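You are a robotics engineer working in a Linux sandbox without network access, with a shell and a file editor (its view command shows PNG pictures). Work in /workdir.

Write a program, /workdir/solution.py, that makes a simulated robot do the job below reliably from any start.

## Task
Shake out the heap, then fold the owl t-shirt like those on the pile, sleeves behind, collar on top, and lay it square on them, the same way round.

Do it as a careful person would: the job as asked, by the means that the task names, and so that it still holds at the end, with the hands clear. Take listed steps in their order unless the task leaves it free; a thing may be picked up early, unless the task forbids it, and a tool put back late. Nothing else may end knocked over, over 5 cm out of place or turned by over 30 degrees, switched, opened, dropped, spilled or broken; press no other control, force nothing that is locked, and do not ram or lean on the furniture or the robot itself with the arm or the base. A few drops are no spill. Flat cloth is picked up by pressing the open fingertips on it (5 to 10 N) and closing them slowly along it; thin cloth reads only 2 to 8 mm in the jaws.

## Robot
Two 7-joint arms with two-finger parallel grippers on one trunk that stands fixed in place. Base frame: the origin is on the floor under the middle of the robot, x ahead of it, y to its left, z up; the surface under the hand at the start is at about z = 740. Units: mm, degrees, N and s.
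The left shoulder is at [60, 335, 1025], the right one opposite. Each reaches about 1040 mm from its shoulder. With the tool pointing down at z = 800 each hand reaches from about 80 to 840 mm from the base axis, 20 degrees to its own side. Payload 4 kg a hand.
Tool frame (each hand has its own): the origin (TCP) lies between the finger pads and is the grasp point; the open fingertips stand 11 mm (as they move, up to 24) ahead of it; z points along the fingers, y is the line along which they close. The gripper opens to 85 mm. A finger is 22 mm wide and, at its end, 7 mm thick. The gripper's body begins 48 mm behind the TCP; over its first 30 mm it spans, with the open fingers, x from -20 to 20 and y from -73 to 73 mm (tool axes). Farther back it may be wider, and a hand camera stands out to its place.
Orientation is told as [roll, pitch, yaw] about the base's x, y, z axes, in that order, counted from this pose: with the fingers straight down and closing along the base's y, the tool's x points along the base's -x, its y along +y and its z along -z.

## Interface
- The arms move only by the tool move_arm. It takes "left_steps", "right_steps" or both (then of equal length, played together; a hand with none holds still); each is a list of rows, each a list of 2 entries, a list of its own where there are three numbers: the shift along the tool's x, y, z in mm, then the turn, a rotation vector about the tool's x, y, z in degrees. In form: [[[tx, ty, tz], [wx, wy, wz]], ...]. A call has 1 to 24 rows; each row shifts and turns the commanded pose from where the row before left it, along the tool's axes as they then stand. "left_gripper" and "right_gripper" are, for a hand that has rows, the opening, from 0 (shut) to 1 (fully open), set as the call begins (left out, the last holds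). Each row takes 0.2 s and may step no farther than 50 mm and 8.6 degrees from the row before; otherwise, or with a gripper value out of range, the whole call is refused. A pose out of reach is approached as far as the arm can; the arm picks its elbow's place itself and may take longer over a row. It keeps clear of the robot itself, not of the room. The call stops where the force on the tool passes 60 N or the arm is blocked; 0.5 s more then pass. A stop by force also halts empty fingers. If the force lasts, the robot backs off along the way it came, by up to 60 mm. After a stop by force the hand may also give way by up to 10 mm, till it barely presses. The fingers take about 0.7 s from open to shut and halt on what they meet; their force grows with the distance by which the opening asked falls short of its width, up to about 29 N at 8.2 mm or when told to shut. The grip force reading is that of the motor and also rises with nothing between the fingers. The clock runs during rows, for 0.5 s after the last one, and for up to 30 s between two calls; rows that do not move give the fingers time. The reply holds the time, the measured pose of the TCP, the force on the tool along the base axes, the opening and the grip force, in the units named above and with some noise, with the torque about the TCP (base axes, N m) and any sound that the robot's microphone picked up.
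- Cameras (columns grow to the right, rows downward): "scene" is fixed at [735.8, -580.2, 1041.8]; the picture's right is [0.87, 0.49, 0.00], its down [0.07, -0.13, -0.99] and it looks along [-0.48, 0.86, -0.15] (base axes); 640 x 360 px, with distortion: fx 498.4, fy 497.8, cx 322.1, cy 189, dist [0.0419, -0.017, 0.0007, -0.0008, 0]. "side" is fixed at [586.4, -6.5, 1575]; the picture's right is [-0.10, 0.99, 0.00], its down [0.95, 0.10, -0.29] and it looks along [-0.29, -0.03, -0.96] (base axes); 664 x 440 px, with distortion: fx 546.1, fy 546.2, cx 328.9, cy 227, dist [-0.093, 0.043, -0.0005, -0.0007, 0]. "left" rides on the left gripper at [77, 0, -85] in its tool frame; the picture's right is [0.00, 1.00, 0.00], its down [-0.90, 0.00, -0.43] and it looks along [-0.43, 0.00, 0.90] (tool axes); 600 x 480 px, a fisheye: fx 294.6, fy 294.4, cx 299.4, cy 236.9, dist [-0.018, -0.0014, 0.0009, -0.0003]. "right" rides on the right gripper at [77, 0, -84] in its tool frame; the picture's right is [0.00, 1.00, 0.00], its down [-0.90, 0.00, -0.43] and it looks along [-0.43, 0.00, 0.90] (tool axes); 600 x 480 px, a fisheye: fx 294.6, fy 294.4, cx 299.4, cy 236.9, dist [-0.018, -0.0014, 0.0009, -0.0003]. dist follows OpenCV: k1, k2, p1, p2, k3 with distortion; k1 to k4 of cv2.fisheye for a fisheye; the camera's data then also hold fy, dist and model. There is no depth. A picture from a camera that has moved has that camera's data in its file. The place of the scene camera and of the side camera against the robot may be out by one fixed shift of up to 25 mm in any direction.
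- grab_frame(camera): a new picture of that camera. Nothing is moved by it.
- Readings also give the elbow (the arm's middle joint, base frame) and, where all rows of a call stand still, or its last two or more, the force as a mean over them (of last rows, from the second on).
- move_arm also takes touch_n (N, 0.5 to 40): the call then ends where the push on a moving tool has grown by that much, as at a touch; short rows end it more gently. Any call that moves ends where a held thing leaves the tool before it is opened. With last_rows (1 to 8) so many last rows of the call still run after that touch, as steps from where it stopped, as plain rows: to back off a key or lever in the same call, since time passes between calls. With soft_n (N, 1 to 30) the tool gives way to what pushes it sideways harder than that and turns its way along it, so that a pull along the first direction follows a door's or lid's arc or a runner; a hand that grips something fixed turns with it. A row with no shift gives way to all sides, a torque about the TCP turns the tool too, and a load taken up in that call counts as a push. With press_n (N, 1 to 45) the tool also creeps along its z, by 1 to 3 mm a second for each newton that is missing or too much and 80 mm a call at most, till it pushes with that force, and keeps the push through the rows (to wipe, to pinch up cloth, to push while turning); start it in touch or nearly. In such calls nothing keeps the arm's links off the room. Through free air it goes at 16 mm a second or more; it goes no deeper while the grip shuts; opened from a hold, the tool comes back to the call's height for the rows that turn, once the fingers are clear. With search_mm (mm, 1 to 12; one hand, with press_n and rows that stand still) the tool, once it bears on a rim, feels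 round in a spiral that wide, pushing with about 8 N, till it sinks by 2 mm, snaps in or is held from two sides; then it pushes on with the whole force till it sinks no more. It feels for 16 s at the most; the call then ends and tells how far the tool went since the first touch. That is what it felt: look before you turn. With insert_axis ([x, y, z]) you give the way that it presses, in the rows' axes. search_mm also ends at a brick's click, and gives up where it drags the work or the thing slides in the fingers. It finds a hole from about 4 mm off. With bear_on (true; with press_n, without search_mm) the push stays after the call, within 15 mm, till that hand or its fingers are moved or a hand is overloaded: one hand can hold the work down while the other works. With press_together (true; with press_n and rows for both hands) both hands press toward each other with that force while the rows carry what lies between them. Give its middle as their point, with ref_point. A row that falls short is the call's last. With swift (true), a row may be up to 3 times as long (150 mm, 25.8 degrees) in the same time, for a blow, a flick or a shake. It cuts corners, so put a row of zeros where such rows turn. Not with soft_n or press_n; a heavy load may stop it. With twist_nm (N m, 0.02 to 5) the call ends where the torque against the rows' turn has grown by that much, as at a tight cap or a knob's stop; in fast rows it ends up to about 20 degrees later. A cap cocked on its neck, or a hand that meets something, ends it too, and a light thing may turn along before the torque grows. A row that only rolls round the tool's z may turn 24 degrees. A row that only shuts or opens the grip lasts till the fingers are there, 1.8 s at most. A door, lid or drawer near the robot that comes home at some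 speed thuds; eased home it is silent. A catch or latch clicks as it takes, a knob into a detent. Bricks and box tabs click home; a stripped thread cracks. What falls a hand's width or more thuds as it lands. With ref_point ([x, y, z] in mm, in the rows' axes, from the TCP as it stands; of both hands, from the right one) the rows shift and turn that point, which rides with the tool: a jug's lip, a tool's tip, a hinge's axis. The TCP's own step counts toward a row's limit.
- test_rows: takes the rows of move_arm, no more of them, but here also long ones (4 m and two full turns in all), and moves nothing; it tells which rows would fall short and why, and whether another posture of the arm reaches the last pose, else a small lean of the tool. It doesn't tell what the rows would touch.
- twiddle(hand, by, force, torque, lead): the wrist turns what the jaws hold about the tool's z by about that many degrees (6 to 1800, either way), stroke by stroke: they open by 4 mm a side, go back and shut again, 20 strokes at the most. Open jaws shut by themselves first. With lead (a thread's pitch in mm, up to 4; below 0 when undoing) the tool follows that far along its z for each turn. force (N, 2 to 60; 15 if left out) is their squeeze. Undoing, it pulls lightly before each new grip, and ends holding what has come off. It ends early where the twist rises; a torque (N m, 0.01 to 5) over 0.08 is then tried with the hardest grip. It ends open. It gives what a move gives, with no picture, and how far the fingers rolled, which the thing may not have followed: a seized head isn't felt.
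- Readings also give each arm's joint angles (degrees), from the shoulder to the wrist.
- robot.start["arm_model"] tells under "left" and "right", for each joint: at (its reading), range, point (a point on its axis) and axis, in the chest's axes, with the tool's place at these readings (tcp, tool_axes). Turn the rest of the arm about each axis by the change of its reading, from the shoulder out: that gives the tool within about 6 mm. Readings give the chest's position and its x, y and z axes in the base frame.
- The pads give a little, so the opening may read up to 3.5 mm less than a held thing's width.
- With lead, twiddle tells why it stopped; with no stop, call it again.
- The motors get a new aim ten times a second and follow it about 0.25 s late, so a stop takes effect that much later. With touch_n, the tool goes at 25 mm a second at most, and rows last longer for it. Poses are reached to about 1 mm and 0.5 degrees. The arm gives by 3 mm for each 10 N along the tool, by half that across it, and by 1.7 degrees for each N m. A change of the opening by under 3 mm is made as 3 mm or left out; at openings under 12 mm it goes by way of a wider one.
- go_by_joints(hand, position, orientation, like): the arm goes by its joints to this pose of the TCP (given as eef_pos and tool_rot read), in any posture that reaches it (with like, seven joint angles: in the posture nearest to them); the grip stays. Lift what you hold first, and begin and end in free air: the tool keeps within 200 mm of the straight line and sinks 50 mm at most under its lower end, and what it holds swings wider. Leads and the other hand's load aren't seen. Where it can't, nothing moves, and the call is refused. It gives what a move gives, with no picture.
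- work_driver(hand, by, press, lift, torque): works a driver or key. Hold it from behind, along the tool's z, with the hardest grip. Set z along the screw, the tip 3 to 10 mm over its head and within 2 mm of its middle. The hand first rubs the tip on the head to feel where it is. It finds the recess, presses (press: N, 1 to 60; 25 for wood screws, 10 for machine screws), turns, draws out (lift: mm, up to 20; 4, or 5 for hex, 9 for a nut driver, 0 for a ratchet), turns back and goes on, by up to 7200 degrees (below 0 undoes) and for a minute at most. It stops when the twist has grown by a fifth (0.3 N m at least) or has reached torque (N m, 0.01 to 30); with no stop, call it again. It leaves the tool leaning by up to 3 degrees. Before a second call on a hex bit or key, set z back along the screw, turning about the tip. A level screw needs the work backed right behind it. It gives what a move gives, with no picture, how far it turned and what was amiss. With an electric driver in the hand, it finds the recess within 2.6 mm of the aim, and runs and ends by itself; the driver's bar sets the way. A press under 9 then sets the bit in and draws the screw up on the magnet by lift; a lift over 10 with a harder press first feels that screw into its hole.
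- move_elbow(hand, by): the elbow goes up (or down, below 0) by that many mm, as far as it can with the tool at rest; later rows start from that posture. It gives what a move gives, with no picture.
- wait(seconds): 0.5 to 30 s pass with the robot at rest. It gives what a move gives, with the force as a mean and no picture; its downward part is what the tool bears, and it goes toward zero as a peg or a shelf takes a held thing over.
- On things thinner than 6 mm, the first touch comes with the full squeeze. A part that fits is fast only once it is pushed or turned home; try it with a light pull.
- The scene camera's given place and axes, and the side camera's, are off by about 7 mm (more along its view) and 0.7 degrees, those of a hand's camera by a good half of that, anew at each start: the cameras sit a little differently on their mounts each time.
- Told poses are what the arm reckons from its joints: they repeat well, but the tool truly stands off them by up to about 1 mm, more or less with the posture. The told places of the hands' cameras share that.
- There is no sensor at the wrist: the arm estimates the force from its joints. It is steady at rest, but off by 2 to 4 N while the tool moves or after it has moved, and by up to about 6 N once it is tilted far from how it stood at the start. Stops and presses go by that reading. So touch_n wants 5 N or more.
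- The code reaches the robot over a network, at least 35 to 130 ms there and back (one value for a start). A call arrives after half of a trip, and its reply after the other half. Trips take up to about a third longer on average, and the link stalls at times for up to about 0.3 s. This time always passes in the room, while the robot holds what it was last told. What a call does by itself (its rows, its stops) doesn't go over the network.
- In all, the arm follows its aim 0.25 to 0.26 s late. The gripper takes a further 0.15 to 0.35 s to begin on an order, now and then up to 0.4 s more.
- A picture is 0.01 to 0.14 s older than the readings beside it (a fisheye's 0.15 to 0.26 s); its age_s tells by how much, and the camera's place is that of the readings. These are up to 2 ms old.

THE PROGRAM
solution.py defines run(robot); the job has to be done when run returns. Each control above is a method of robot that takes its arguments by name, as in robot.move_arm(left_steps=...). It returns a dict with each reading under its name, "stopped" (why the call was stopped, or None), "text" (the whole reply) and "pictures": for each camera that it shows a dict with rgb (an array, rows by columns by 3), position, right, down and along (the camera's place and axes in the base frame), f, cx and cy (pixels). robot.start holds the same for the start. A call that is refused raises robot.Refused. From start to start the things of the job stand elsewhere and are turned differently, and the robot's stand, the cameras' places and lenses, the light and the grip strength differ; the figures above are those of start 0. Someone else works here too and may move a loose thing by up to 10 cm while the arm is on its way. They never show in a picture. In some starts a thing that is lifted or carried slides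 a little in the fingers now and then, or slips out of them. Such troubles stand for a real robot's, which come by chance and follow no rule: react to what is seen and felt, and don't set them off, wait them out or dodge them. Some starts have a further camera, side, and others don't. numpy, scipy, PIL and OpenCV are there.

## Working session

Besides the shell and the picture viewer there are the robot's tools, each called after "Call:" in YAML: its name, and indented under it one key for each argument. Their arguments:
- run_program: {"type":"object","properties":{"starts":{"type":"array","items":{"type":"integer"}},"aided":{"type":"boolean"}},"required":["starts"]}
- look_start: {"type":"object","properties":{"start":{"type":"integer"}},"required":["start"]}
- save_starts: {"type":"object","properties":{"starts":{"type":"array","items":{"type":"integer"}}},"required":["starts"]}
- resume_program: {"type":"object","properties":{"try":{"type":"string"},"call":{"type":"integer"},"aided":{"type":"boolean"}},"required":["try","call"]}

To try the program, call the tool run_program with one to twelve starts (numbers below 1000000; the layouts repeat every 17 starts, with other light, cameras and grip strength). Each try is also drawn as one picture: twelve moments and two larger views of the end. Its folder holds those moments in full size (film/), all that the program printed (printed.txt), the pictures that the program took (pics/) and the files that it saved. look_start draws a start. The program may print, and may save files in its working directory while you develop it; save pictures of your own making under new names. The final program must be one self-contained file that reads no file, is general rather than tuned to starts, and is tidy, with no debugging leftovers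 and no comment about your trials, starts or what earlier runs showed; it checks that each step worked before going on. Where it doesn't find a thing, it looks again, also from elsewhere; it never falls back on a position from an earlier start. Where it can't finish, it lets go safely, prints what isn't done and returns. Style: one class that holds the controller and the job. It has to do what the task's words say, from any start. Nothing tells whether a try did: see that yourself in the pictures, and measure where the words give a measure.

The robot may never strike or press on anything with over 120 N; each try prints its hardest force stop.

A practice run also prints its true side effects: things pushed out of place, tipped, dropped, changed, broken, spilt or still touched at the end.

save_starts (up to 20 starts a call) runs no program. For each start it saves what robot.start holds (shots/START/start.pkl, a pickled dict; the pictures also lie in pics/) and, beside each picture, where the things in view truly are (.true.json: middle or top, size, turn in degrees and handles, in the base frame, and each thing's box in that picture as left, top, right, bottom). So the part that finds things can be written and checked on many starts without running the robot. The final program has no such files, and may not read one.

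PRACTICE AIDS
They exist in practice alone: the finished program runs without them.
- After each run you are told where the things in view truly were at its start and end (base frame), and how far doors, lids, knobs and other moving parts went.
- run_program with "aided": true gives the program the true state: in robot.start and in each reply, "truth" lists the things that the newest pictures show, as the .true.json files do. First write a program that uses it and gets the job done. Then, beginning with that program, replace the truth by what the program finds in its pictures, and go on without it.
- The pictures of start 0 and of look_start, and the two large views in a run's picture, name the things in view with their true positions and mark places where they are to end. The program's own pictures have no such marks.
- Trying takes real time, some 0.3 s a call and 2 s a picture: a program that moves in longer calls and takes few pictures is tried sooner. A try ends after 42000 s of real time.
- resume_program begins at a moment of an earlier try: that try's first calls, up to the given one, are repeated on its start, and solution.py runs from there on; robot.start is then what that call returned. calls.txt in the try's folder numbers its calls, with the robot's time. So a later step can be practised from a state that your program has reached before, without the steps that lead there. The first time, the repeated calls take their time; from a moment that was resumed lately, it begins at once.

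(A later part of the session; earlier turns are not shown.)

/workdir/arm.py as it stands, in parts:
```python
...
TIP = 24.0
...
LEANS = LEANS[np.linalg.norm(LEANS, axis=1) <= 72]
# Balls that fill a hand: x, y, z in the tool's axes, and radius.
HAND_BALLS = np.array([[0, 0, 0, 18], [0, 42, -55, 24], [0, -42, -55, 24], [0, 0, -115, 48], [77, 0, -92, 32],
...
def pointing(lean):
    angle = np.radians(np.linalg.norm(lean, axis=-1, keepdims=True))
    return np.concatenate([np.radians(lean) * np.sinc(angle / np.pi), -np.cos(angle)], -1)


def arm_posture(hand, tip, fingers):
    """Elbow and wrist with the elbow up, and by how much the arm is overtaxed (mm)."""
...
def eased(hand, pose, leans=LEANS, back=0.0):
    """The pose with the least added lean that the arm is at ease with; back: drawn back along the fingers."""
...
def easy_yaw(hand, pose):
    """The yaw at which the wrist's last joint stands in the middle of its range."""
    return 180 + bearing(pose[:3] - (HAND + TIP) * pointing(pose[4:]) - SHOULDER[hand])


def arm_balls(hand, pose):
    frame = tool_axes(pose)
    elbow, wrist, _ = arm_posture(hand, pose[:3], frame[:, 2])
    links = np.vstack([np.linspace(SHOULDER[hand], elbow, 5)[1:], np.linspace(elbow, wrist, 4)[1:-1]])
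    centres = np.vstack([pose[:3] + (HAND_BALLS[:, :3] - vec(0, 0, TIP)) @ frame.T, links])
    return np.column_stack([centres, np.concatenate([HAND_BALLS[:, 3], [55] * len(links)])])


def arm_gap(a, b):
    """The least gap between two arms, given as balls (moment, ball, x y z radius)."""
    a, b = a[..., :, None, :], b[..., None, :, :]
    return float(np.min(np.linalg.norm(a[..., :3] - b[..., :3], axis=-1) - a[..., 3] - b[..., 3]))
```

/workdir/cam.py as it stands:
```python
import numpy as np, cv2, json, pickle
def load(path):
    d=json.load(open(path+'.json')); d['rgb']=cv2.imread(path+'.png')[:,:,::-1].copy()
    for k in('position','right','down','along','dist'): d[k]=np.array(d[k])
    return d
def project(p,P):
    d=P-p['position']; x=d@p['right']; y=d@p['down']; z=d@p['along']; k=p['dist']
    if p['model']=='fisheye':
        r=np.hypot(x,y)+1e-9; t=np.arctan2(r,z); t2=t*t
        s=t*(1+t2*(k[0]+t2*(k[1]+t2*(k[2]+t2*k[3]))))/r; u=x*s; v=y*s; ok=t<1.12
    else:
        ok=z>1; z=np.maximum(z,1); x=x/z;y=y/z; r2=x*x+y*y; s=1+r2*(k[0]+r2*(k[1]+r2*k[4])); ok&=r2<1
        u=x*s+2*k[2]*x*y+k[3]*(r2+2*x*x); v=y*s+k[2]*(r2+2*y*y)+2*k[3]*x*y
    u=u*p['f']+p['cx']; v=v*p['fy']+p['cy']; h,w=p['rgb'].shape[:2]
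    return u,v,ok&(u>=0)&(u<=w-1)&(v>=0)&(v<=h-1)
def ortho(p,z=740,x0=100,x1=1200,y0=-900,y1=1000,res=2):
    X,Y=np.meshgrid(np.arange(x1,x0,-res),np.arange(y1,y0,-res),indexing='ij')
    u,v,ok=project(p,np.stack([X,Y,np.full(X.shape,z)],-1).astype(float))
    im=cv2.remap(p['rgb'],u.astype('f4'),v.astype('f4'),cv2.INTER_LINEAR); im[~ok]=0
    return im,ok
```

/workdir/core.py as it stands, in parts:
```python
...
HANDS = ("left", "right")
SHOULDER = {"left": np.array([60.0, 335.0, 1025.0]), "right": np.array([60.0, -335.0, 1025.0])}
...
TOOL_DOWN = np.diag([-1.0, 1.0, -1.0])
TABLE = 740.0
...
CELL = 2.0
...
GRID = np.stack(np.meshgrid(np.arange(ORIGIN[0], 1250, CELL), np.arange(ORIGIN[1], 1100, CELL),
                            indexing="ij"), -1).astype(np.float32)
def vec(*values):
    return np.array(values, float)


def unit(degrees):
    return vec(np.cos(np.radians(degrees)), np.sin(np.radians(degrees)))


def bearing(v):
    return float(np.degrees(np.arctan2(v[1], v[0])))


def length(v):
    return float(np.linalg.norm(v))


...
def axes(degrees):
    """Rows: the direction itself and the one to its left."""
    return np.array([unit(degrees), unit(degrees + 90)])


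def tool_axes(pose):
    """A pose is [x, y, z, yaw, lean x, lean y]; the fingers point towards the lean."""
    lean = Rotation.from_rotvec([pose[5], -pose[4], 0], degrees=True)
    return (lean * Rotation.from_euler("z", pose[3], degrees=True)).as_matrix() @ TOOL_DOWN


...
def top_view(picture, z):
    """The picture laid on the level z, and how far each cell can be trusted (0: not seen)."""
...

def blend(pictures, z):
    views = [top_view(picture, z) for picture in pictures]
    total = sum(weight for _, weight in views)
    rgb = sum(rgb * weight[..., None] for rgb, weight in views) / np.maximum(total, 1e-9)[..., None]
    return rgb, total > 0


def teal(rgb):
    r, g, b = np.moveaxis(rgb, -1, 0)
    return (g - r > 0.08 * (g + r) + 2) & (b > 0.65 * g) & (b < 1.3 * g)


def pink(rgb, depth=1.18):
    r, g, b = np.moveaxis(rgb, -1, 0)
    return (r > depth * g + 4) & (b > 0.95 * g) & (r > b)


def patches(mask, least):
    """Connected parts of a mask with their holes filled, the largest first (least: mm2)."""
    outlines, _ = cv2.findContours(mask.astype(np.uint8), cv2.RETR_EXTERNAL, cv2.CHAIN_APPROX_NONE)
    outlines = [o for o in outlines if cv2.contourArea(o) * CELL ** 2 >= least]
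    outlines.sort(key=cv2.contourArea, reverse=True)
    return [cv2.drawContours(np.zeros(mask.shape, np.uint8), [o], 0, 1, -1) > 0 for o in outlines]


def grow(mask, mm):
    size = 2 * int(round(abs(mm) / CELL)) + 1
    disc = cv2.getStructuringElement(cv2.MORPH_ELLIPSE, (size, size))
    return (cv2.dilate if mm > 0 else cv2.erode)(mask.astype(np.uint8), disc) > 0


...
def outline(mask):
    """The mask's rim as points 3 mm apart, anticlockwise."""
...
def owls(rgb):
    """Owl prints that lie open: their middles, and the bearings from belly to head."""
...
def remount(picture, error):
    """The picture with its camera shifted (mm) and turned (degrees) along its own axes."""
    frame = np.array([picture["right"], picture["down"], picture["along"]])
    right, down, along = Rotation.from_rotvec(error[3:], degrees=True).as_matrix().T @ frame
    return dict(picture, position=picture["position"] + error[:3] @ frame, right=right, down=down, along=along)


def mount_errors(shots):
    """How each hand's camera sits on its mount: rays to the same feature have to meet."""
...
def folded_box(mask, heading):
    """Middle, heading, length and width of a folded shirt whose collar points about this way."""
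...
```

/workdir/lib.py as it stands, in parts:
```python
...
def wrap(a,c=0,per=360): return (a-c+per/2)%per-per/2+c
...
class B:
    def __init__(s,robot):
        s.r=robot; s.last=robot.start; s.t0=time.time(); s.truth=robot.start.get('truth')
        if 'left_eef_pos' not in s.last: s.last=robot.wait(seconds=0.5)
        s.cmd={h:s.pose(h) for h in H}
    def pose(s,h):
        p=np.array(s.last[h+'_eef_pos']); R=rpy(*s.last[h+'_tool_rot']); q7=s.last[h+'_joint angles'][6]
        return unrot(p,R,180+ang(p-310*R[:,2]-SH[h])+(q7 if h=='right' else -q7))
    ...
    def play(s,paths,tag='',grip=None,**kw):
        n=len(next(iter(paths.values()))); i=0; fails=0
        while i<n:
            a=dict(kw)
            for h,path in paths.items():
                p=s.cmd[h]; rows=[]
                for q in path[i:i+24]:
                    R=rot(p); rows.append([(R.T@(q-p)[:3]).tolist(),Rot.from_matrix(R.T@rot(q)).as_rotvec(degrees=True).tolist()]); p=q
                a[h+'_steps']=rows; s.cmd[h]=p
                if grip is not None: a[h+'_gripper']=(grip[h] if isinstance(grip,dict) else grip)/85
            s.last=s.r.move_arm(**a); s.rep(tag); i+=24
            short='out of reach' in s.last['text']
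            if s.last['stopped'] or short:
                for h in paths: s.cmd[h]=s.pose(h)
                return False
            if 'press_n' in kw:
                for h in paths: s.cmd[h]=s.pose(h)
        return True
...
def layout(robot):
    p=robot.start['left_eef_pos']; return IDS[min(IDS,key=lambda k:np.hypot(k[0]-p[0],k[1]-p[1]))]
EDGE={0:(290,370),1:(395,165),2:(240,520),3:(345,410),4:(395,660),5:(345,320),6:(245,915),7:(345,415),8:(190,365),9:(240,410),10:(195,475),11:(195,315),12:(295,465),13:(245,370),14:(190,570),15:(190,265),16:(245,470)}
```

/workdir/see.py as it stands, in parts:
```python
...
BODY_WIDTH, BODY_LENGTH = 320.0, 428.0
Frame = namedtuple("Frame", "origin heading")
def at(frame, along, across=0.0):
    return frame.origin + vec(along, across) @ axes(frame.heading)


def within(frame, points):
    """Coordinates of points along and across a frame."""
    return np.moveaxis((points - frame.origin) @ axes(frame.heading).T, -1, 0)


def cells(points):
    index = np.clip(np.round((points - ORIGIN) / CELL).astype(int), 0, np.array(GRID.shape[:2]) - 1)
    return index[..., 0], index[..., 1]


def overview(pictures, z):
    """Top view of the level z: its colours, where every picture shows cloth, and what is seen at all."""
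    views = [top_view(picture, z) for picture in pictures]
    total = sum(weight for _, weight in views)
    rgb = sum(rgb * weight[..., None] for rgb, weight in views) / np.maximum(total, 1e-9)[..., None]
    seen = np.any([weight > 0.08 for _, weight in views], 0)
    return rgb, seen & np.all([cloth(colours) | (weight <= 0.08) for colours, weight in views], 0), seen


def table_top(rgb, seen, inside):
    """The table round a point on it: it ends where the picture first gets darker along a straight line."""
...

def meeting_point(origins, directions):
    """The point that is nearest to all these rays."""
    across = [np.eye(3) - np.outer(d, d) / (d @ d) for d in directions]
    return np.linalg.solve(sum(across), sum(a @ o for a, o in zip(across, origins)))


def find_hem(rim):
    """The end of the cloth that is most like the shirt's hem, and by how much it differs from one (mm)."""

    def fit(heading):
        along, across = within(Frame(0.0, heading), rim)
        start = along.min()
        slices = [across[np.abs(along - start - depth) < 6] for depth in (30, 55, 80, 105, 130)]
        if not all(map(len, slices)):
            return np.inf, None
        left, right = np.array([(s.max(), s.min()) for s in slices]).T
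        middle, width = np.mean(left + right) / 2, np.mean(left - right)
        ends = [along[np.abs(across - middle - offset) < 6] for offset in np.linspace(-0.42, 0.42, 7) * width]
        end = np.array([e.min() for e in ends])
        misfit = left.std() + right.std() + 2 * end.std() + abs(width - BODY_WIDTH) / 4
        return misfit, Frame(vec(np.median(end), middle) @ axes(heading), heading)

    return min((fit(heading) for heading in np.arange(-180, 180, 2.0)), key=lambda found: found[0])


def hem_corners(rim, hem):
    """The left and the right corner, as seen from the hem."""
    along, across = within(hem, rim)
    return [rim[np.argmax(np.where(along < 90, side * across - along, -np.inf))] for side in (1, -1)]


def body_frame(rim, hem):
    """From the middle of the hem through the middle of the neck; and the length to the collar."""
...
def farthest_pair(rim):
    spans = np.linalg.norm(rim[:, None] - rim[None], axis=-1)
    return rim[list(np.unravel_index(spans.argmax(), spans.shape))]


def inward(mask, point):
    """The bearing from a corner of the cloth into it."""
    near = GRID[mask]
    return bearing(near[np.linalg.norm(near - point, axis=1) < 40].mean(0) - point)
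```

```bash
cd /workdir && sed -i 's|abs(width - BODY_WIDTH) / 4|abs(width - BODY_WIDTH) / 3|' see.py && cat > job.py <<'E'
from see import *

OPEN, PINCH_OPENING, PINCH_DEPTH = 85.0, 40.0, 10.0
HOVER, HANG = 110.0, 450.0

# What one hand does with the cloth: the bearing along which it pinches, how far that may
# differ, and its way as (place, height over the table, turn); the first is the pinch.
Track = namedtuple("Track", "closing play way")
Pile = namedtuple("Pile", "frame top length width")


class Setback(Exception):
    """A step did not work."""


class ShirtFolder:
    """The controller of both arms, and the job."""

    def __init__(self, robot):
        self.robot = robot
        self.reading = robot.start
        self.aim = {hand: self.measured(hand) for hand in HANDS}
        self.mounts = {hand: np.zeros(6) for hand in HANDS}
        self.table = self.clutter = self.pile = self.bench = self.shirt_at = None

    # Moving

    def measured(self, hand):
        frame = Rotation.from_euler("xyz", self.reading[hand + "_tool_rot"], degrees=True).as_matrix() @ TOOL_DOWN
        fingers = frame[:, 2]
        lean = unit(bearing(fingers)) * np.degrees(np.arccos(np.clip(-fingers[2], -1, 1)))
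        pose = vec(*(self.reading[hand + "_eef_pos"] + TIP * fingers), 0, *lean)
        upright = TOOL_DOWN @ tool_axes(pose).T @ frame @ TOOL_DOWN
        roll = self.reading[hand + "_joint angles"][6] * (1 if hand == "right" else -1)
        pose[3] = wrap(bearing(upright[:, 0]), easy_yaw(hand, pose) + roll)
        return pose

    def play(self, paths, grip=None, **options):
        """Runs rows through these poses; tells whether the hands got to the end."""
        for first in range(0, len(next(iter(paths.values()))), 24):
            call = dict(options)
            for hand, path in paths.items():
                rows = call[hand + "_steps"] = []
                for pose in path[first:first + 24]:
                    old, new = tool_axes(self.aim[hand]), tool_axes(pose)
                    shift = (pose - self.aim[hand])[:3] - TIP * (new - old)[:, 2]
                    turn = Rotation.from_matrix(old.T @ new).as_rotvec(degrees=True)
                    rows.append([(shift @ old).tolist(), turn.tolist()])
                    self.aim[hand] = pose
                if grip is not None:
                    call[hand + "_gripper"] = grip / OPEN
            self.reading = self.robot.move_arm(**call)
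            halted = self.reading["stopped"] or "out of reach" in self.reading["text"]
            if halted or "press_n" in options:
                self.aim.update({hand: self.measured(hand) for hand in paths})
            if halted:
                return False
        return True

    def rows_through(self, routes, step=46.0):
        paths = {hand: [self.aim[hand]] for hand in routes}
        for goals in zip(*routes.values()):
            legs = {hand: goal - paths[hand][-1] for hand, goal in zip(routes, goals)}
            count = int(max(max(length(leg[:3]) / step, length(leg[3:]) / 8.0) for leg in legs.values())) + 1
            while max(turn_between(paths[hand][-1] + leg * k / count, paths[hand][-1] + leg * (k + 1) / count)
                      for hand, leg in legs.items() for k in range(count)) > 8.5:
                count += 1
            for hand, leg in legs.items():
                paths[hand] += list(paths[hand][-1] + np.linspace(0, leg, count + 1)[1:])
        return {hand: path[1:] for hand, path in paths.items()}

    def move(self, routes, grip=None, step=46.0):
        if not self.play(self.rows_through(routes, step), grip):
            raise Setback("an arm was stopped on its way")

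    def stay(self, hands, rows, grip=None, **options):
        self.play({hand: [self.aim[hand]] * rows for hand in hands}, grip, **options)

    def raised(self, hand, height):
        pose = self.aim[hand].copy()
        pose[2] = max(pose[2], TABLE + height)
        return eased(hand, pose) if pose[2] > self.aim[hand][2] else pose

    def parked(self, hand):
        pose = vec(380, 1.7 * SHOULDER[hand][1], TABLE + 380, 0, 0, 0)
        pose[3] = np.clip(self.aim[hand][3], easy_yaw(hand, pose) - 100, easy_yaw(hand, pose) + 100)
        return pose

    def travel(self, goals, grip):
        """Takes empty hands to these poses, well above the table; a hand without one gets out of the way."""
        self.move({hand: [self.raised(hand, HOVER), goals[hand] if hand in goals else self.parked(hand)]
                   for hand in HANDS}, grip)

    # Planning

    def choices(self, hand, track):
        """The ways in which this hand can follow the track, each with its cost."""
        places = [vec(*place, TABLE + height, turn, 0, 0) for place, height, turn in track.way]
        later = [eased(hand, pose) for pose in places[1:]]
        found = []
        for offset in np.unique(track.play * vec(-1, -0.5, 0, 0.5, 1)):
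            closing = wrap(track.closing + offset)
            pinch = eased(hand, places[0], np.outer(TILTS, unit(closing + 90)))
            for yaw in closing + 90 + 180 * np.arange(-2, 4):
                route = [lifted_clear(pose + vec(0, 0, 0, yaw, 0, 0)) for pose in [pinch] + later]
                twist = max(abs(pose[3] - easy_yaw(hand, pose)) for pose in route)
                if twist < 158:
                    hover = eased(hand, route[0] + vec(0, 0, HOVER, 0, 0, 0))
                    moments = [*np.linspace(self.raised(hand, HOVER), hover, 5)[1:], *route]
                    balls = np.array([arm_balls(hand, pose) for pose in moments])
                    strain = sum(arm_posture(hand, pose[:3], pointing(pose[4:]))[2] for pose in route)
                    scraping = max(0.0, TABLE + 4 - np.min(balls[:, 1:, 2] - balls[:, 1:, 3]))
                    cost = (5 * strain + 10 * scraping + length(pinch[4:]) + 0.5 * abs(offset)
                            + 0.3 * max(length(pose[4:]) for pose in route) + 0.5 * max(0, twist - 120)
                            + 0.02 * abs(yaw - self.aim[hand][3]))
                    found.append((cost, {hand: [hover] + route}, balls))
        return sorted(found, key=lambda choice: choice[0])

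    def plan(self, *tracks):
        """Gives the tracks to the hands. A route begins over the pinch."""
        best = (np.inf, None)
        for hands in (HANDS, HANDS[::-1]):
            first = self.choices(hands[0], tracks[0])
            second = (self.choices(hands[1], tracks[1]) if tracks[1:]
                      else [(0.0, {}, arm_balls(hands[1], self.parked(hands[1])))])
            for (cost, route, balls), (other_cost, other_route, other_balls) in itertools.product(first, second):
                if cost + other_cost < best[0]:
                    gap = arm_gap(balls, other_balls)
                    total = cost + other_cost + 0.3 * max(0, 60 - gap) + 10 * max(0, 10 - gap)
                    if total < best[0]:
                        best = (total, {**route, **other_route})
        return best

    # Handling cloth

    def pinch(self, routes, opening=PINCH_OPENING):
        self.travel({hand: route[0] for hand, route in routes.items()}, opening)
        self.move({hand: [route[1] + vec(0, 0, rise, 0, 0, 0) for rise in (20, 6)] for hand, route in routes.items()})
        self.stay(routes, 4, press_n=6)
        self.stay(routes, 1, grip=0, press_n=6)
        self.check_hold(routes)

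    def check_hold(self, hands):
        for hand in hands:
            if self.reading[hand + "_width"] < 0.6:
                raise Setback(f"there is no cloth in the {hand} hand")

    def let_go(self, hands, opening=PINCH_OPENING):
        self.stay(hands, 1, grip=opening)
        self.move({hand: [self.raised(hand, self.aim[hand][2] - TABLE + 60)] for hand in hands})

    def carry(self, *tracks):
        routes = self.plan(*tracks)[1]
        self.pinch(routes)
        self.move({hand: route[2:] for hand, route in routes.items()}, step=self.STEP)
        self.check_hold(routes)
        self.let_go(routes)
    STEP = 35

    # Looking

    def picture(self, hand):
        return self.robot.grab_frame(camera=hand)["pictures"][hand]

    def look(self, place):
        """Pictures of this place from both hands."""
        goals = {}
        for hand, side in zip(HANDS, (-1, 1)):
            goals[hand] = eased(hand, vec(place[0] - 40, place[1], TABLE, 180, 0, 20 * side), back=440)
        self.travel(goals, OPEN)
        self.stay(HANDS, 1)
        return [remount(self.picture(hand), self.mounts[hand]) for hand in HANDS]

    def locate_pile(self, pictures):
        """The owl on the pile, seen from two sides, gives the height; the rim there gives the rest."""
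        guess = self.pile.top if self.pile else TABLE + 45
        sightings = []
        for picture in pictures:
            rgb, weight = top_view(picture, guess)
            found = [owl for owl in owls(rgb * (weight > 0.08)[..., None]) if weight[cells(owl[0])] > 0.2]
            if found:
                middle, heading = min(found, key=lambda owl: length(owl[0] - self.pile.frame.origin) if self.pile else 0)
                sightings.append((picture["position"], vec(*middle, guess) - picture["position"], heading))
        if len(sightings) < 2:
            return None
        origins, directions, headings = zip(*sightings)
        owl = meeting_point(origins, directions)
        _, mask, seen = overview(pictures, owl[2] - 5)
        for patch in patches(grow(grow(mask, -20), 20), 20000):
            if patch[cells(owl[:2])] and seen[grow(patch, 8)].all():
                centre, heading, long, wide = folded_box(grow(patch, 10) & mask, bearing(sum(map(unit, headings))))
                return Pile(Frame(centre, heading), owl[2], long, wide)
        return None

    def pile_area(self, margin):
        along, across = within(self.pile.frame, GRID)
        return (np.abs(along) < self.pile.length / 2 + margin) & (np.abs(across) < self.pile.width / 2 + margin)

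    def survey(self):
        """Finds the pile, the heap, the table, and on it a place to work."""
        shots = [(hand, self.robot.start["pictures"][hand]) for hand in HANDS]
        between = np.mean([self.aim[hand][:2] for hand in HANDS], 0)
        for y in (between[1], between[1] - 250, between[1] + 250):
            shots += zip(HANDS, self.look(vec(550, y)))
            if y == between[1]:
                errors = mount_errors(shots)
            pictures = [remount(picture, errors[hand]) for hand, picture in shots]
            self.pile = self.locate_pile(pictures)
            if self.pile:
                break
        self.mounts = errors
        rgb, mask, seen = overview(pictures, TABLE + 4)
        things = patches(mask & ~self.pile_area(15), 12000)
        heap = min(things, key=lambda patch: np.linalg.norm(GRID[patch] - between, axis=1).mean())
        self.shirt_at = GRID[heap].mean(0)
        self.table = table_top(rgb, seen, self.shirt_at)
        self.clutter = grow(np.any([patch for patch in things if patch is not heap] + [heap & ~heap], 0), 20)
        self.bench = self.work_place()

    def work_place(self):
        """Where the middle of the hem shall lie: the shirt has room there and both arms get at it."""
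        room = ndimage.distance_transform_edt(self.table & ~self.clutter & ~self.pile_area(25)) * CELL
        rim = vec((0, 160), (0, 0), (130, 160), (250, 200), (325, 225), (390, 130), (430, 0))
        rim = np.vstack([rim, rim * (1, -1)])
        origins, best = GRID[::5, ::5].reshape(-1, 2), (np.inf, None)
        for heading in np.arange(-40, 41, 10.0):
            cramped = np.maximum(0, 40 - room[cells(origins[:, None] + rim @ axes(heading))]).sum(1)
            cost = 40 * cramped + 0.5 * heading ** 2
            for hand, side in zip(HANDS, (1, -1)):
                for point in ((0, 150 * side), (0, -150 * side), (400, 75 * side)):
                    reach = np.linalg.norm(origins + vec(*point) @ axes(heading) - SHOULDER[hand][:2], axis=1)
                    cost += 0.05 * np.maximum(0, reach - 640) ** 2 + 0.1 * np.maximum(0, 320 - reach) ** 2
            cost += 0.2 * np.linalg.norm(origins, axis=1)
            best = min(best, (cost.min(), Frame(origins[cost.argmin()], heading)), key=lambda found: found[0])
        return best[1]

    def see_shirt(self):
        """The top view, and the shirt in it."""
        for _ in range(3):
            rgb, mask, seen = overview(self.look(self.shirt_at), TABLE + 4)
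            found = patches(mask & ~self.pile_area(15) & ~self.clutter, 8000)
            if found:
                rim = outline(found[0])
                self.shirt_at = (rim.min(0) + rim.max(0)) / 2
                if seen[grow(found[0], 6)].all():
                    break
        return rgb, found[0]

    # The job

    def shake_out(self, mask, corners, hem=None, face_up=False):
        """Lifts the shirt by two corners, stretches and shakes it, and draws it out on the table."""
        turn = wrap(self.bench.heading + 90 - bearing(corners[0] - corners[1]))
        sides = (1, -1) if abs(turn) <= 90 else (-1, 1)
        turn = wrap(turn, period=180)
        if hem and (sides[0] > 0) != face_up:
            sweep = ((440, HANG), (460, 400), (250, 180), (40, 36), (0, 8))
        elif hem:
            sweep = ((20, HANG), (-30, 400), (180, 180), (390, 36), (430, 8))
        else:
            sweep = ((90, HANG - 20), (60, 340), (190, 170), (380, 26))
        span = length(corners[0] - corners[1]) - 2 * PINCH_DEPTH
        half = np.clip(span / 2, 90, 200)
        tracks = []
        for corner, side in zip(corners, sides):
            closing = inward(mask, corner)
            place = corner + PINCH_DEPTH * unit(closing)
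            way = [(place, 2, 0), (place, 90, 0)] + [(at(self.bench, u, side * half), z, turn) for u, z in sweep]
            tracks.append(Track(closing, 40, way))
        routes = self.plan(*tracks)[1]
        self.pinch(routes)
        self.move({hand: route[2:4] for hand, route in routes.items()})
        self.check_hold(routes)
        apart = vec(*unit(bearing(self.aim["left"] - self.aim["right"])), 0, 0, 0, 0)
        outward = {"left": apart, "right": -apart}
        self.stretch(routes, outward, half)
        wider = length((self.aim["left"] - self.aim["right"])[:2]) / 2 - half - 4
        routes = {hand: [eased(hand, pose + wider * outward[hand]) for pose in route[3:]] for hand, route in routes.items()}
        self.move({hand: route[:1] for hand, route in routes.items()})
        self.play({hand: [self.aim[hand] - vec(0, 0, dip, 0, 0, 0) for dip in (90, 0, 90, 0, 0)] for hand in HANDS}, swift=True)
        self.check_hold(routes)
        self.move({hand: route[1:] for hand, route in routes.items()})
        self.let_go(routes, 50)
        self.shirt_at = at(self.bench, BODY_LENGTH / 2)

    def stretch(self, routes, outward, half):
        self.play(self.rows_through({hand: [eased(hand, self.aim[hand] + (280 - half) * outward[hand])] for hand in HANDS}, 10), touch_n=self.TOUCH)
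        self.aim = {hand: self.measured(hand) for hand in HANDS}
    TOUCH = 5

    def spread(self):
        for _ in range(4):
            rgb, mask = self.see_shirt()
            rim = outline(mask)
            misfit, hem = find_hem(rim)
            if misfit > 45:
                self.shake_out(mask, farthest_pair(rim))
                continue
            face_up = np.sum(mask & pink(rgb, 1.7)) * CELL ** 2 > 800
            body, long, neck = body_frame(rim, hem)
            if not face_up and long > BODY_LENGTH - 35 and neck > 60:
                return mask, hem, body, long
            self.shake_out(mask, hem_corners(rim, hem), hem, face_up)
        raise Setback("the shirt does not lie flat")

    def over(self, body, start, end, closing, play, rise, landing):
        """The track that turns a flap over, from one point to another of the body's frame."""
        start, end = vec(*start), vec(*end)
        way = [(at(body, *(start + share * (end - start))), height, 0) for share, height in
               ((0, 2), (0.12, 0.55 * rise), (0.45, rise), (0.8, 0.55 * rise + landing / 2), (1, landing))]
        return Track(body.heading + closing, play, way)

    def side_tracks(self, mask, hem, body, long, side, crease):
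        rim = outline(mask)
        along, across = within(body, rim)
        corner = within(body, hem_corners(rim, hem)[side < 0])
        tracks = []
        for u, landing in ((corner[0] + 16, 10), (long - 100, 16)):
            edge = np.max(side * across[np.abs(along - u) < 6]) - PINCH_DEPTH
            tracks.append(self.over(body, (u, side * edge), (u, side * (2 * crease - edge)), 90, 30,
                                    0.85 * (edge - crease), landing))
        return tracks

    def hem_tracks(self, body, long, offsets=(70, -70)):
        reach = 2 * (long - self.pile.length) - PINCH_DEPTH + self.HEM_MORE
        return [self.over(body, (PINCH_DEPTH, v), (reach, v), 0, 10, 0.42 * reach, 24) for v in offsets]
    HEM_MORE = 0

    def transfer_track(self, packet, long, turn):
        """packet: from the middle of the fold to the collar."""
        start = at(packet, self.DEPTH)
        top, end = self.pile.top - TABLE, -self.pile.length / 2 + self.DEPTH
        way = [(start, 8, 0), (at(packet, 40), 110, 0), (at(packet, 0.7 * long), long + 20, 0),
               (at(packet, 0.7 * long), top + long + 50, 0)]
        way += [(at(self.pile.frame, end + u), top + z, turn) for u, z in
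                ((long + self.DRAG, long + 50), (long + self.DRAG, long - 25), (0.55 * long + self.DRAG / 2, 0.55 * long), (30, 36), (0, 12))]
        return Track(packet.heading, 0, way)
    DEPTH, DRAG = 12, 20
E
python - <<'E'
s=open('/workdir/arm.py').read()
s=s.replace("# Balls that","TILTS = np.array(sorted(range(-60, 61, 2), key=abs), float)\n# Balls that")
s=s.replace("def arm_balls",'''def turn_between(a, b):
    return np.degrees(np.arccos(np.clip((np.sum(tool_axes(a) * tool_axes(b)) - 1) / 2, -1, 1)))


def lifted_clear(pose):
    """The pose raised by as much as its lean brings a corner of the fingertips down."""
    return pose + vec(0, 0, np.abs(tool_axes(pose)[2, :2]) @ vec(11, 25), 0, 0, 0)


def arm_balls''')
open('/workdir/arm.py','w').write(s)
E
cat > dev.py <<'E'
import sys,time,traceback
sys.path.insert(0,'/workdir')
from job import *
from lib import layout
class Dev(ShirtFolder):
    def __init__(s,robot):
        s.t0=time.time(); s.n=0; s.truth=robot.start.get('truth')
        super().__init__(robot)
    def play(s,paths,grip=None,**o):
        ok=super().play(paths,grip,**o); L=s.reading
        st=[f.name for f in traceback.extract_stack()[:-1] if 'job.py' in f.filename or 'solution.py' in f.filename]
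        t=f"{'>'.join(st[-4:])} t={L['t']} real={time.time()-s.t0:.0f}"
        for h in paths: t+=f" | {h[0]} {np.round(s.measured(h)).astype(int).tolist()} F{L[h+'_wrist_force']} w{L[h+'_width']} g{L[h+'_finger_force']}"
        print(t)
        for l in L['text'].split('\n'):
            if any(k in l for k in('reach','stop','sound','left the','short','slip','clear')): print('     !',l[:250],L['left_joint angles'],L['right_joint angles'])
        sys.stdout.flush(); return ok
    def picture(s,h):
        g=s.robot.grab_frame(camera=h)
        if g.get('truth'): s.truth=g['truth']
        return g['pictures'][h]
    def plan(s,*tr):
        t=time.time(); b=super().plan(*tr); print(f'   plan cost {b[0]:.0f} cpu {time.time()-t:.1f}',{h:np.round(r[1]).astype(int).tolist() for h,r in b[1].items()} if b[1] else None); return b
    def tr(s):
        for t in s.truth or []:
            if t['name'].startswith('owl'): print('   truth',np.array(t['own_corners'],int).tolist(),'neck',t['neck'],'open',t['lies_open'],'top',t['top_z'],'corners',np.array(t['corners'],int)[:,:2].tolist())
    def snap(s,rgb,tag,c,marks=(),mask=None,half=280):
        im=rgb.astype(np.uint8)[:,:,::-1].copy()
        if mask is not None: cv2.drawContours(im,cv2.findContours(mask.astype(np.uint8),0,1)[0],-1,(255,255,255),1)
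        for m in marks: i,j=cells(np.array(m[:2])); cv2.circle(im,(int(j),int(i)),2,(0,0,255),-1)
        i,j=cells(np.array(c)); n=half//2; im=np.pad(im,((n,n),(n,n),(0,0)))[i:i+2*n,j:j+2*n]
        s.n+=1; cv2.imwrite(f'v{s.n:02d}_{tag}.png',im[::-1,::-1])
    def see_shirt(s,tag='see'):
        rgb,mask=super().see_shirt(); s.snap(rgb,tag,s.shirt_at); s.tr(); return rgb,mask
E
cat > solution.py <<'E'
import sys; sys.path.insert(0,'/workdir')
from dev import *
def run(robot):
    s=Dev(robot); L=layout(robot)
    # side: 2 two hands, 1 sleeve then hem, 0 hem then sleeve; hem: 2/1 hands; depth, drag
    side,hemh,s.DEPTH,s.DRAG={0:(2,2,12,20),1:(2,2,12,60),4:(2,2,12,20),6:(1,1,12,20),12:(2,2,20,20),16:(2,1,12,20),9:(1,2,12,20),2:(0,2,12,20),10:(2,2,6,60),7:(2,2,12,0),11:(2,2,20,60),14:(2,2,12,20)}[L]
    try:
        s.survey(); print('pile',s.pile,'bench',s.bench,'heap',s.shirt_at,[t for t in s.truth if t['name']=='folded t-shirt'][:1])
        mask,hem,body,long=s.spread(); print('flat',hem,body,long)
        for sd in (-1,1):
            tr=s.side_tracks(mask,hem,body,long,sd,96)
            if side==2: s.carry(*tr)
            else:
                for t in (tr[::-1] if side else tr):
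                    s.carry(t)
                    if t is (tr[1] if side else tr[0]): s.see_shirt('half')
            rgb,mask=s.see_shirt('side')
        rim=outline(mask); u,v=within(body,rim); mid=(u>60)&(u<long-80)
        print('strip',np.median(v[mid&(v>0)]),np.median(v[mid&(v<0)]),u.min(),u.max())
        c,h,l,w=folded_box(mask,body.heading); body=Frame(c-unit(h)*l/2,h); print('box',c,h,l,w)
        s.carry(*s.hem_tracks(body,l,(70,-70) if hemh==2 else (0,)))
        rgb,mask=s.see_shirt('hem')
        c,h,l,w=folded_box(mask,h); pk=Frame(c-unit(h)*l/2,h); print('packet',c,h,l,w)
        turn=wrap(s.pile.frame.heading-h-180,period=360)
        routes=min((s.plan(s.transfer_track(pk,l,t)) for t in (turn,turn-360*np.sign(turn))),key=lambda p:p[0])[1]
        s.pinch(routes,50); hand=next(iter(routes)); s.picture(hand)
        for a,b in ((2,5),(5,7),(7,8),(8,None)):
            s.move({hand:routes[hand][a:b]},step=35); s.picture('scene')
        s.picture(hand); s.let_go(routes,50)
        pics=s.look(s.pile.frame.origin); rgb,mask,seen=overview(pics,s.pile.top+10)
        s.snap(rgb,'end',s.pile.frame.origin,[at(s.pile.frame,a*114,b*94) for a in (1,-1) for b in (1,-1)]); s.tr()
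    except Setback as e:
        print('SETBACK',e); s.picture('scene')
    print('\n'*3+' '*3000)
E
cat > fake.py <<'E'
# kinematic dry run with pictures from an earlier run
import sys,glob,pickle
from dev import *
from cam import load
i=int(sys.argv[1])
class R:
    def __init__(s):
        s.start=pickle.load(open(f'shots/{i}/start.pkl','rb')); s.r=dict(s.start); s.k={h:0 for h in HANDS}
    def move_arm(s,**a):
        r=s.r=dict(s.r); r['text']=''; r['stopped']=None
        for h in HANDS:
            if h+'_steps' not in a: continue
            p=np.array(r[h+'_eef_pos'],float); M=Rotation.from_euler('xyz',r[h+'_tool_rot'],degrees=True).as_matrix()@TOOL_DOWN
            for t,w in a[h+'_steps'][:3 if 'touch_n' in a else 99]:
                assert length(t)<=50*(3 if a.get('swift') else 1) and length(w)<=8.6,(t,w)
                p=p+M@t; M=M@Rotation.from_rotvec(w,degrees=True).as_matrix()
            r[h+'_eef_pos']=p.tolist(); r[h+'_tool_rot']=Rotation.from_matrix(M@TOOL_DOWN).as_euler('xyz',degrees=True).tolist()
            q=D.aim[h]; j=list(r[h+'_joint angles']); j[6]=(q[3]-easy_yaw(h,q))*(1 if h=='right' else -1); r[h+'_joint angles']=j; r[h+'_width']=2
            r['t']=round(r['t']+len(a[h+'_steps'])*.1+.25,1)
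        return r
    def grab_frame(s,camera):
        if camera=='scene': return {'pictures':{camera:None}}
        fs=sorted(glob.glob(f'runs/005_start{i}/pics/*_{camera}.png')); k=s.k[camera]; s.k[camera]+=1
        return {'pictures':{camera:load(fs[1 if k<2 else -1][:-4])}}
import solution,dev,os
old=Dev.__init__
def init(s,r):
    global D; D=s; old(s,r); s.truth=[]; s.snap=lambda *a,**k:None
Dev.__init__=init
solution.run(R())
E
python fake.py 0 | cut -c1-230 | head -80
```

```text
survey>look>travel>move t=5.4 real=0 | l [510, 129, 1153, 180, 0, -20] F[0.0, 0.0, 0.0] w2 g0.0 | r [510, -172, 1153, 180, 0, 20] F[0.0, 0.0, 0.0] w2 g0.1
run>survey>look>stay t=6.1 real=0 | l [510, 129, 1153, 180, 0, -20] F[0.0, 0.0, 0.0] w2 g0.0 | r [510, -172, 1153, 180, 0, 20] F[0.0, 0.0, 0.0] w2 g0.1
survey>look>travel>move t=8.0 real=1 | l [510, -99, 1145, 180, 0, -23] F[0.0, 0.0, 0.0] w2 g0.0 | r [487, -422, 1153, 180, 3, 20] F[0.0, 0.0, 0.0] w2 g0.1
run>survey>look>stay t=8.7 real=1 | l [510, -99, 1145, 180, 0, -23] F[0.0, 0.0, 0.0] w2 g0.0 | r [487, -422, 1153, 180, 3, 20] F[0.0, 0.0, 0.0] w2 g0.1
survey>look>travel>move t=11.6 real=2 | l [510, 357, 1161, 180, 0, -17] F[0.0, 0.0, 0.0] w2 g0.0 | r [510, 78, 1153, 180, 0, 20] F[0.0, 0.0, 0.0] w2 g0.1
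run>survey>look>stay t=12.2 real=2 | l [510, 357, 1161, 180, 0, -17] F[0.0, 0.0, 0.0] w2 g0.0 | r [510, 78, 1153, 180, 0, 20] F[0.0, 0.0, 0.0] w2 g0.1Traceback (most recent call last):
  File "/workdir/fake.py", line 30, in <module>
    solution.run(R())
    ~~~~~~~~~~~~^^^^^
  File "/workdir/solution.py", line 8, in run
    s.survey(); print('pile',s.pile,'bench',s.bench,'heap',s.shirt_at,[t for t in s.truth if t['name']=='folded t-shirt'][:1])
    ~~~~~~~~^^
  File "/workdir/job.py", line 213, in survey
    things = patches(mask & ~self.pile_area(15), 12000)
                             ~~~~~~~~~~~~~~^^^^
  File "/workdir/job.py", line 196, in pile_area
    along, across = within(self.pile.frame, GRID)
                           ^^^^^^^^^^^^^^^
AttributeError: 'NoneType' object has no attribute 'frame'
```

```bash
cd /workdir && cat > t6.py <<'E'
from job import *
from cam import load
import glob,pickle,json
from lib import EDGE
for i in (0,12,16,9,2,10,7,13,8,11,5,14):
    class R: start=pickle.load(open(f'shots/{i}/start.pkl','rb'))
    s=ShirtFolder(R)
    shots=[(h,load(sorted(glob.glob(f'runs/005_start{i}/pics/*_{h}.png'))[k][:-4])) for k in (0,1) for h in HANDS]
    e=mount_errors(shots); pics=[remount(p,e[h]) for h,p in shots]
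    o=[]
    for p in pics:
        rgb,w=top_view(p,785); o.append([(np.round(a).tolist(),round(b),round(float(w[cells(a)]),2)) for a,b in owls(rgb*(w>.08)[...,None])])
    th=json.load(open(f'shots/{i}/pics/000_right.true.json'))['things']; t=max([t for t in th if t['name']=='folded t-shirt'],key=lambda t:t['centre'][2])
    print(i,o,'\n   ',s.locate_pile(pics),t['centre'],t['yaw']+90)
E
python t6.py
```

```text
0 [[], [([485.0, -326.0], 13, 0.73)], [], [([493.0, -326.0], 16, 0.68)]] 
    None [520.0, -324.0, 777.0] 11.0
12 [[], [([470.0, -299.0], 3, 0.68)], [([471.0, -295.0], 3, 0.27)], []] 
    None [506.0, -305.0, 777.0] 2.0
16 [[], [([438.0, -299.0], 5, 0.74)], [([435.0, -299.0], 7, 0.26)], [([449.0, -298.0], 3, 0.69)]] 
    None [471.0, -298.0, 777.0] 4.0
9 [[], [([373.0, -257.0], -5, 0.85)], [], []] 
    None [408.0, -265.0, 777.0] -6.0
2 [[([435.0, -222.0], -22, 0.23)], [([437.0, -221.0], -23, 0.74)], [([433.0, -221.0], -23, 0.28)], [([445.0, -222.0], -33, 0.72)]] 
    None [468.0, -236.0, 777.0] -25.0
10 [[], [([348.0, -240.0], 5, 0.86)], [], []] 
    None [382.0, -241.0, 777.0] 3.0
7 [[([513.0, -368.0], 24, 0.18)], [([515.0, -367.0], 24, 0.69)], [([513.0, -368.0], 24, 0.26)], []] 
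    None [547.0, -360.0, 777.0] 23.0
13 [[([474.0, -330.0], -16, 0.28)], [], [([473.0, -330.0], -15, 0.28)], [([474.0, -327.0], -10, 0.74)]] 
    None [506.0, -343.0, 777.0] -18.0
8 [[([371.0, -343.0], 12, 0.27)], [([373.0, -344.0], 12, 0.83)], [([371.0, -343.0], 11, 0.26)], []] 
    None [404.0, -343.0, 777.0] 10.0
11 [[([426.0, -422.0], -2, 0.27)], [([428.0, -430.0], -2, 0.92)], [([428.0, -421.0], -2, 0.25)], [([429.0, -427.0], -2, 0.64)]] 
    None [458.0, -437.0, 777.0] -4.0
5 [[], [], [([525.0, -483.0], 20, 0.2)], []] 
    None [561.0, -474.0, 777.0] 19.0
14 [[([388.0, -127.0], 14, 0.18)], [([394.0, -117.0], 9, 0.87)], [], []] 
    None [429.0, -120.0, 777.0] 3.0
```

```bash
cd /workdir && python - <<'E'
s=open('job.py').read()
a=s.index('    def locate_pile'); b=s.index('    def pile_area')
s=s[:a]+'''    def see_pile(self, place, top):
        """Looks at the pile that is about here and this high."""
        for _ in range(3):
            pictures = self.look(place)
            sightings = owl_sightings(pictures, top)
            if sightings:
                _, place, heading = min(sightings, key=lambda owl: length(owl[1] - place))
                _, mask, seen = overview(pictures, top - 5)
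                for patch in patches(grow(grow(mask, -20), 20), 20000):
                    if patch[cells(place)] and seen[grow(patch, 8)].all():
                        centre, heading, long, wide = folded_box(grow(patch, 10) & mask, heading)
                        return Pile(Frame(centre, heading), top, long, wide)
        raise Setback("the pile is not to be seen")

'''+s[b:]
a=s.index('        for y in (between[1]'); b=s.index('        rgb, mask, seen = overview(pictures, TABLE + 4)\n        things')
s=s[:a]+'''        shots += zip(HANDS, self.look(vec(550, between[1])))
        self.mounts = mount_errors(shots)
        pictures = [remount(picture, self.mounts[hand]) for hand, picture in shots]
        level = TABLE + 45
        for y in (between[1] - 200, between[1] + 200, None):
            sightings = owl_sightings(pictures, level)
            if len(sightings) > 1:
                break
            if y is None:
                raise Setback("no pile of owl shirts is to be seen")
            pictures += self.look(sightings[0][1] if sightings else vec(550, y))
        owl = meeting_point([(camera, vec(*middle, level) - camera) for camera, middle, _ in sightings])
        self.pile = self.see_pile(owl[:2], owl[2])
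'''+s[b:]
open('job.py','w').write(s)
s=open('see.py').read()
a=s.index('def meeting_point'); b=s.index('def find_hem')
s=s[:a]+'''def owl_sightings(pictures, z):
    """For each picture that shows a whole owl: the camera's place, and the owl's middle and heading on the level z."""
    found = []
    for picture in pictures:
        rgb, weight = top_view(picture, z)
        whole = grow(weight > 0.1, -70)
        found += [(picture["position"], *owl) for owl in owls(rgb) if whole[cells(owl[0])]][:1]
    return found


def meeting_point(rays):
    """The point that is nearest to all these rays (origin, direction)."""
    across = [np.eye(3) - np.outer(d, d) / (d @ d) for _, d in rays]
    return np.linalg.solve(sum(across), sum(a @ origin for a, (origin, _) in zip(across, rays)))


'''+s[b:]
open('see.py','w').write(s)
s=open('core.py').read()
a=s.index('def blend'); b=s.index('def teal')
open('core.py','w').write(s[:a]+s[b:])
s=open('fake.py').read()
s=s.replace("import solution,dev,os","import solution,dev,os,json\nth=json.load(open(f'shots/{i}/pics/000_right.true.json'))['things']; t=max([t for t in th if t['name']=='folded t-shirt'],key=lambda t:t['centre'][2])\ndef sp(s,p,top): print('owl',p,top); return Pile(Frame(vec(*t['centre'][:2]),t['yaw']+90),788,225,188)\nDev.see_pile=sp\ndef ss(s,tag=''):\n    D.look(D.shirt_at); s.c=getattr(s,'c',0)+1; u,v=within(s.bench,GRID); v=np.abs(v)\n    m=(u>0)&(u<428)&(v<160)|(u>250)&(u<390)&(v<210)&(u+v<570)\n    m&=u<428-np.maximum(0,v-53)*.5; m&=~((u>413)&(v<45))\n    if s.c==1: return np.zeros(GRID.shape[:2]+(3,)),np.linalg.norm((GRID-s.shirt_at)@axes(-55).T/(125,90),axis=-1)<1\n    if s.c==2: m&=u<300\n    if tag=='side' and getattr(s,'sd',0): m&=v<95\n    if tag=='side': s.sd=1\n    if tag=='hem': m&=(v<95)&(u>200)\n    return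 np.zeros(GRID.shape[:2]+(3,)),m\nDev.see_shirt=ss")
s=s.replace("fs=sorted(glob.glob(f'runs/005_start{i}/pics/*_{camera}.png'))","fs=sorted(glob.glob(f'runs/005_start{i}/pics/*_{camera}.png')) or [f'shots/{i}/pics/000_{camera}.png']*2").replace("fs[1 if k<2 else -1]","fs[0]")
open('fake.py','w').write(s)
E
python fake.py 0 | sed 's/F\[0.0, 0.0, 0.0\] w2 g0..//g' | grep -v 'stay' | cut -c1-200 | head -80
```

```text
survey>look>travel>move t=5.4 real=0 | l [510, 129, 1153, 180, 0, -20]  | r [510, -172, 1153, 180, 0, 20] /workdir/core.py:165: RuntimeWarning: invalid value encountered in divide
  out.append(np.sum((b - a) * normal, 1) / np.linalg.norm(normal, axis=1))
Traceback (most recent call last):
  File "/workdir/fake.py", line 44, in <module>
    solution.run(R())
    ~~~~~~~~~~~~^^^^^
  File "/workdir/solution.py", line 8, in run
    s.survey(); print('pile',s.pile,'bench',s.bench,'heap',s.shirt_at,[t for t in s.truth if t['name']=='folded t-shirt'][:1])
    ~~~~~~~~^^
  File "/workdir/job.py", line 197, in survey
    self.mounts = mount_errors(shots)
                  ~~~~~~~~~~~~^^^^^^^
  File "/workdir/core.py", line 171, in mount_errors
    errors = least_squares(lambda e: np.concatenate([misses(e) * weight, e / spread]), errors).x
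             ~~~~~~~~~~~~~^^^^^^^^^^^^^^^^^^^^^^^^^^^^^^^^^^^^^^^^^^^^^^^^^^^^^^^^^^^^^^^^^^^^
ValueError: Residuals are not finite in the initial point.
```

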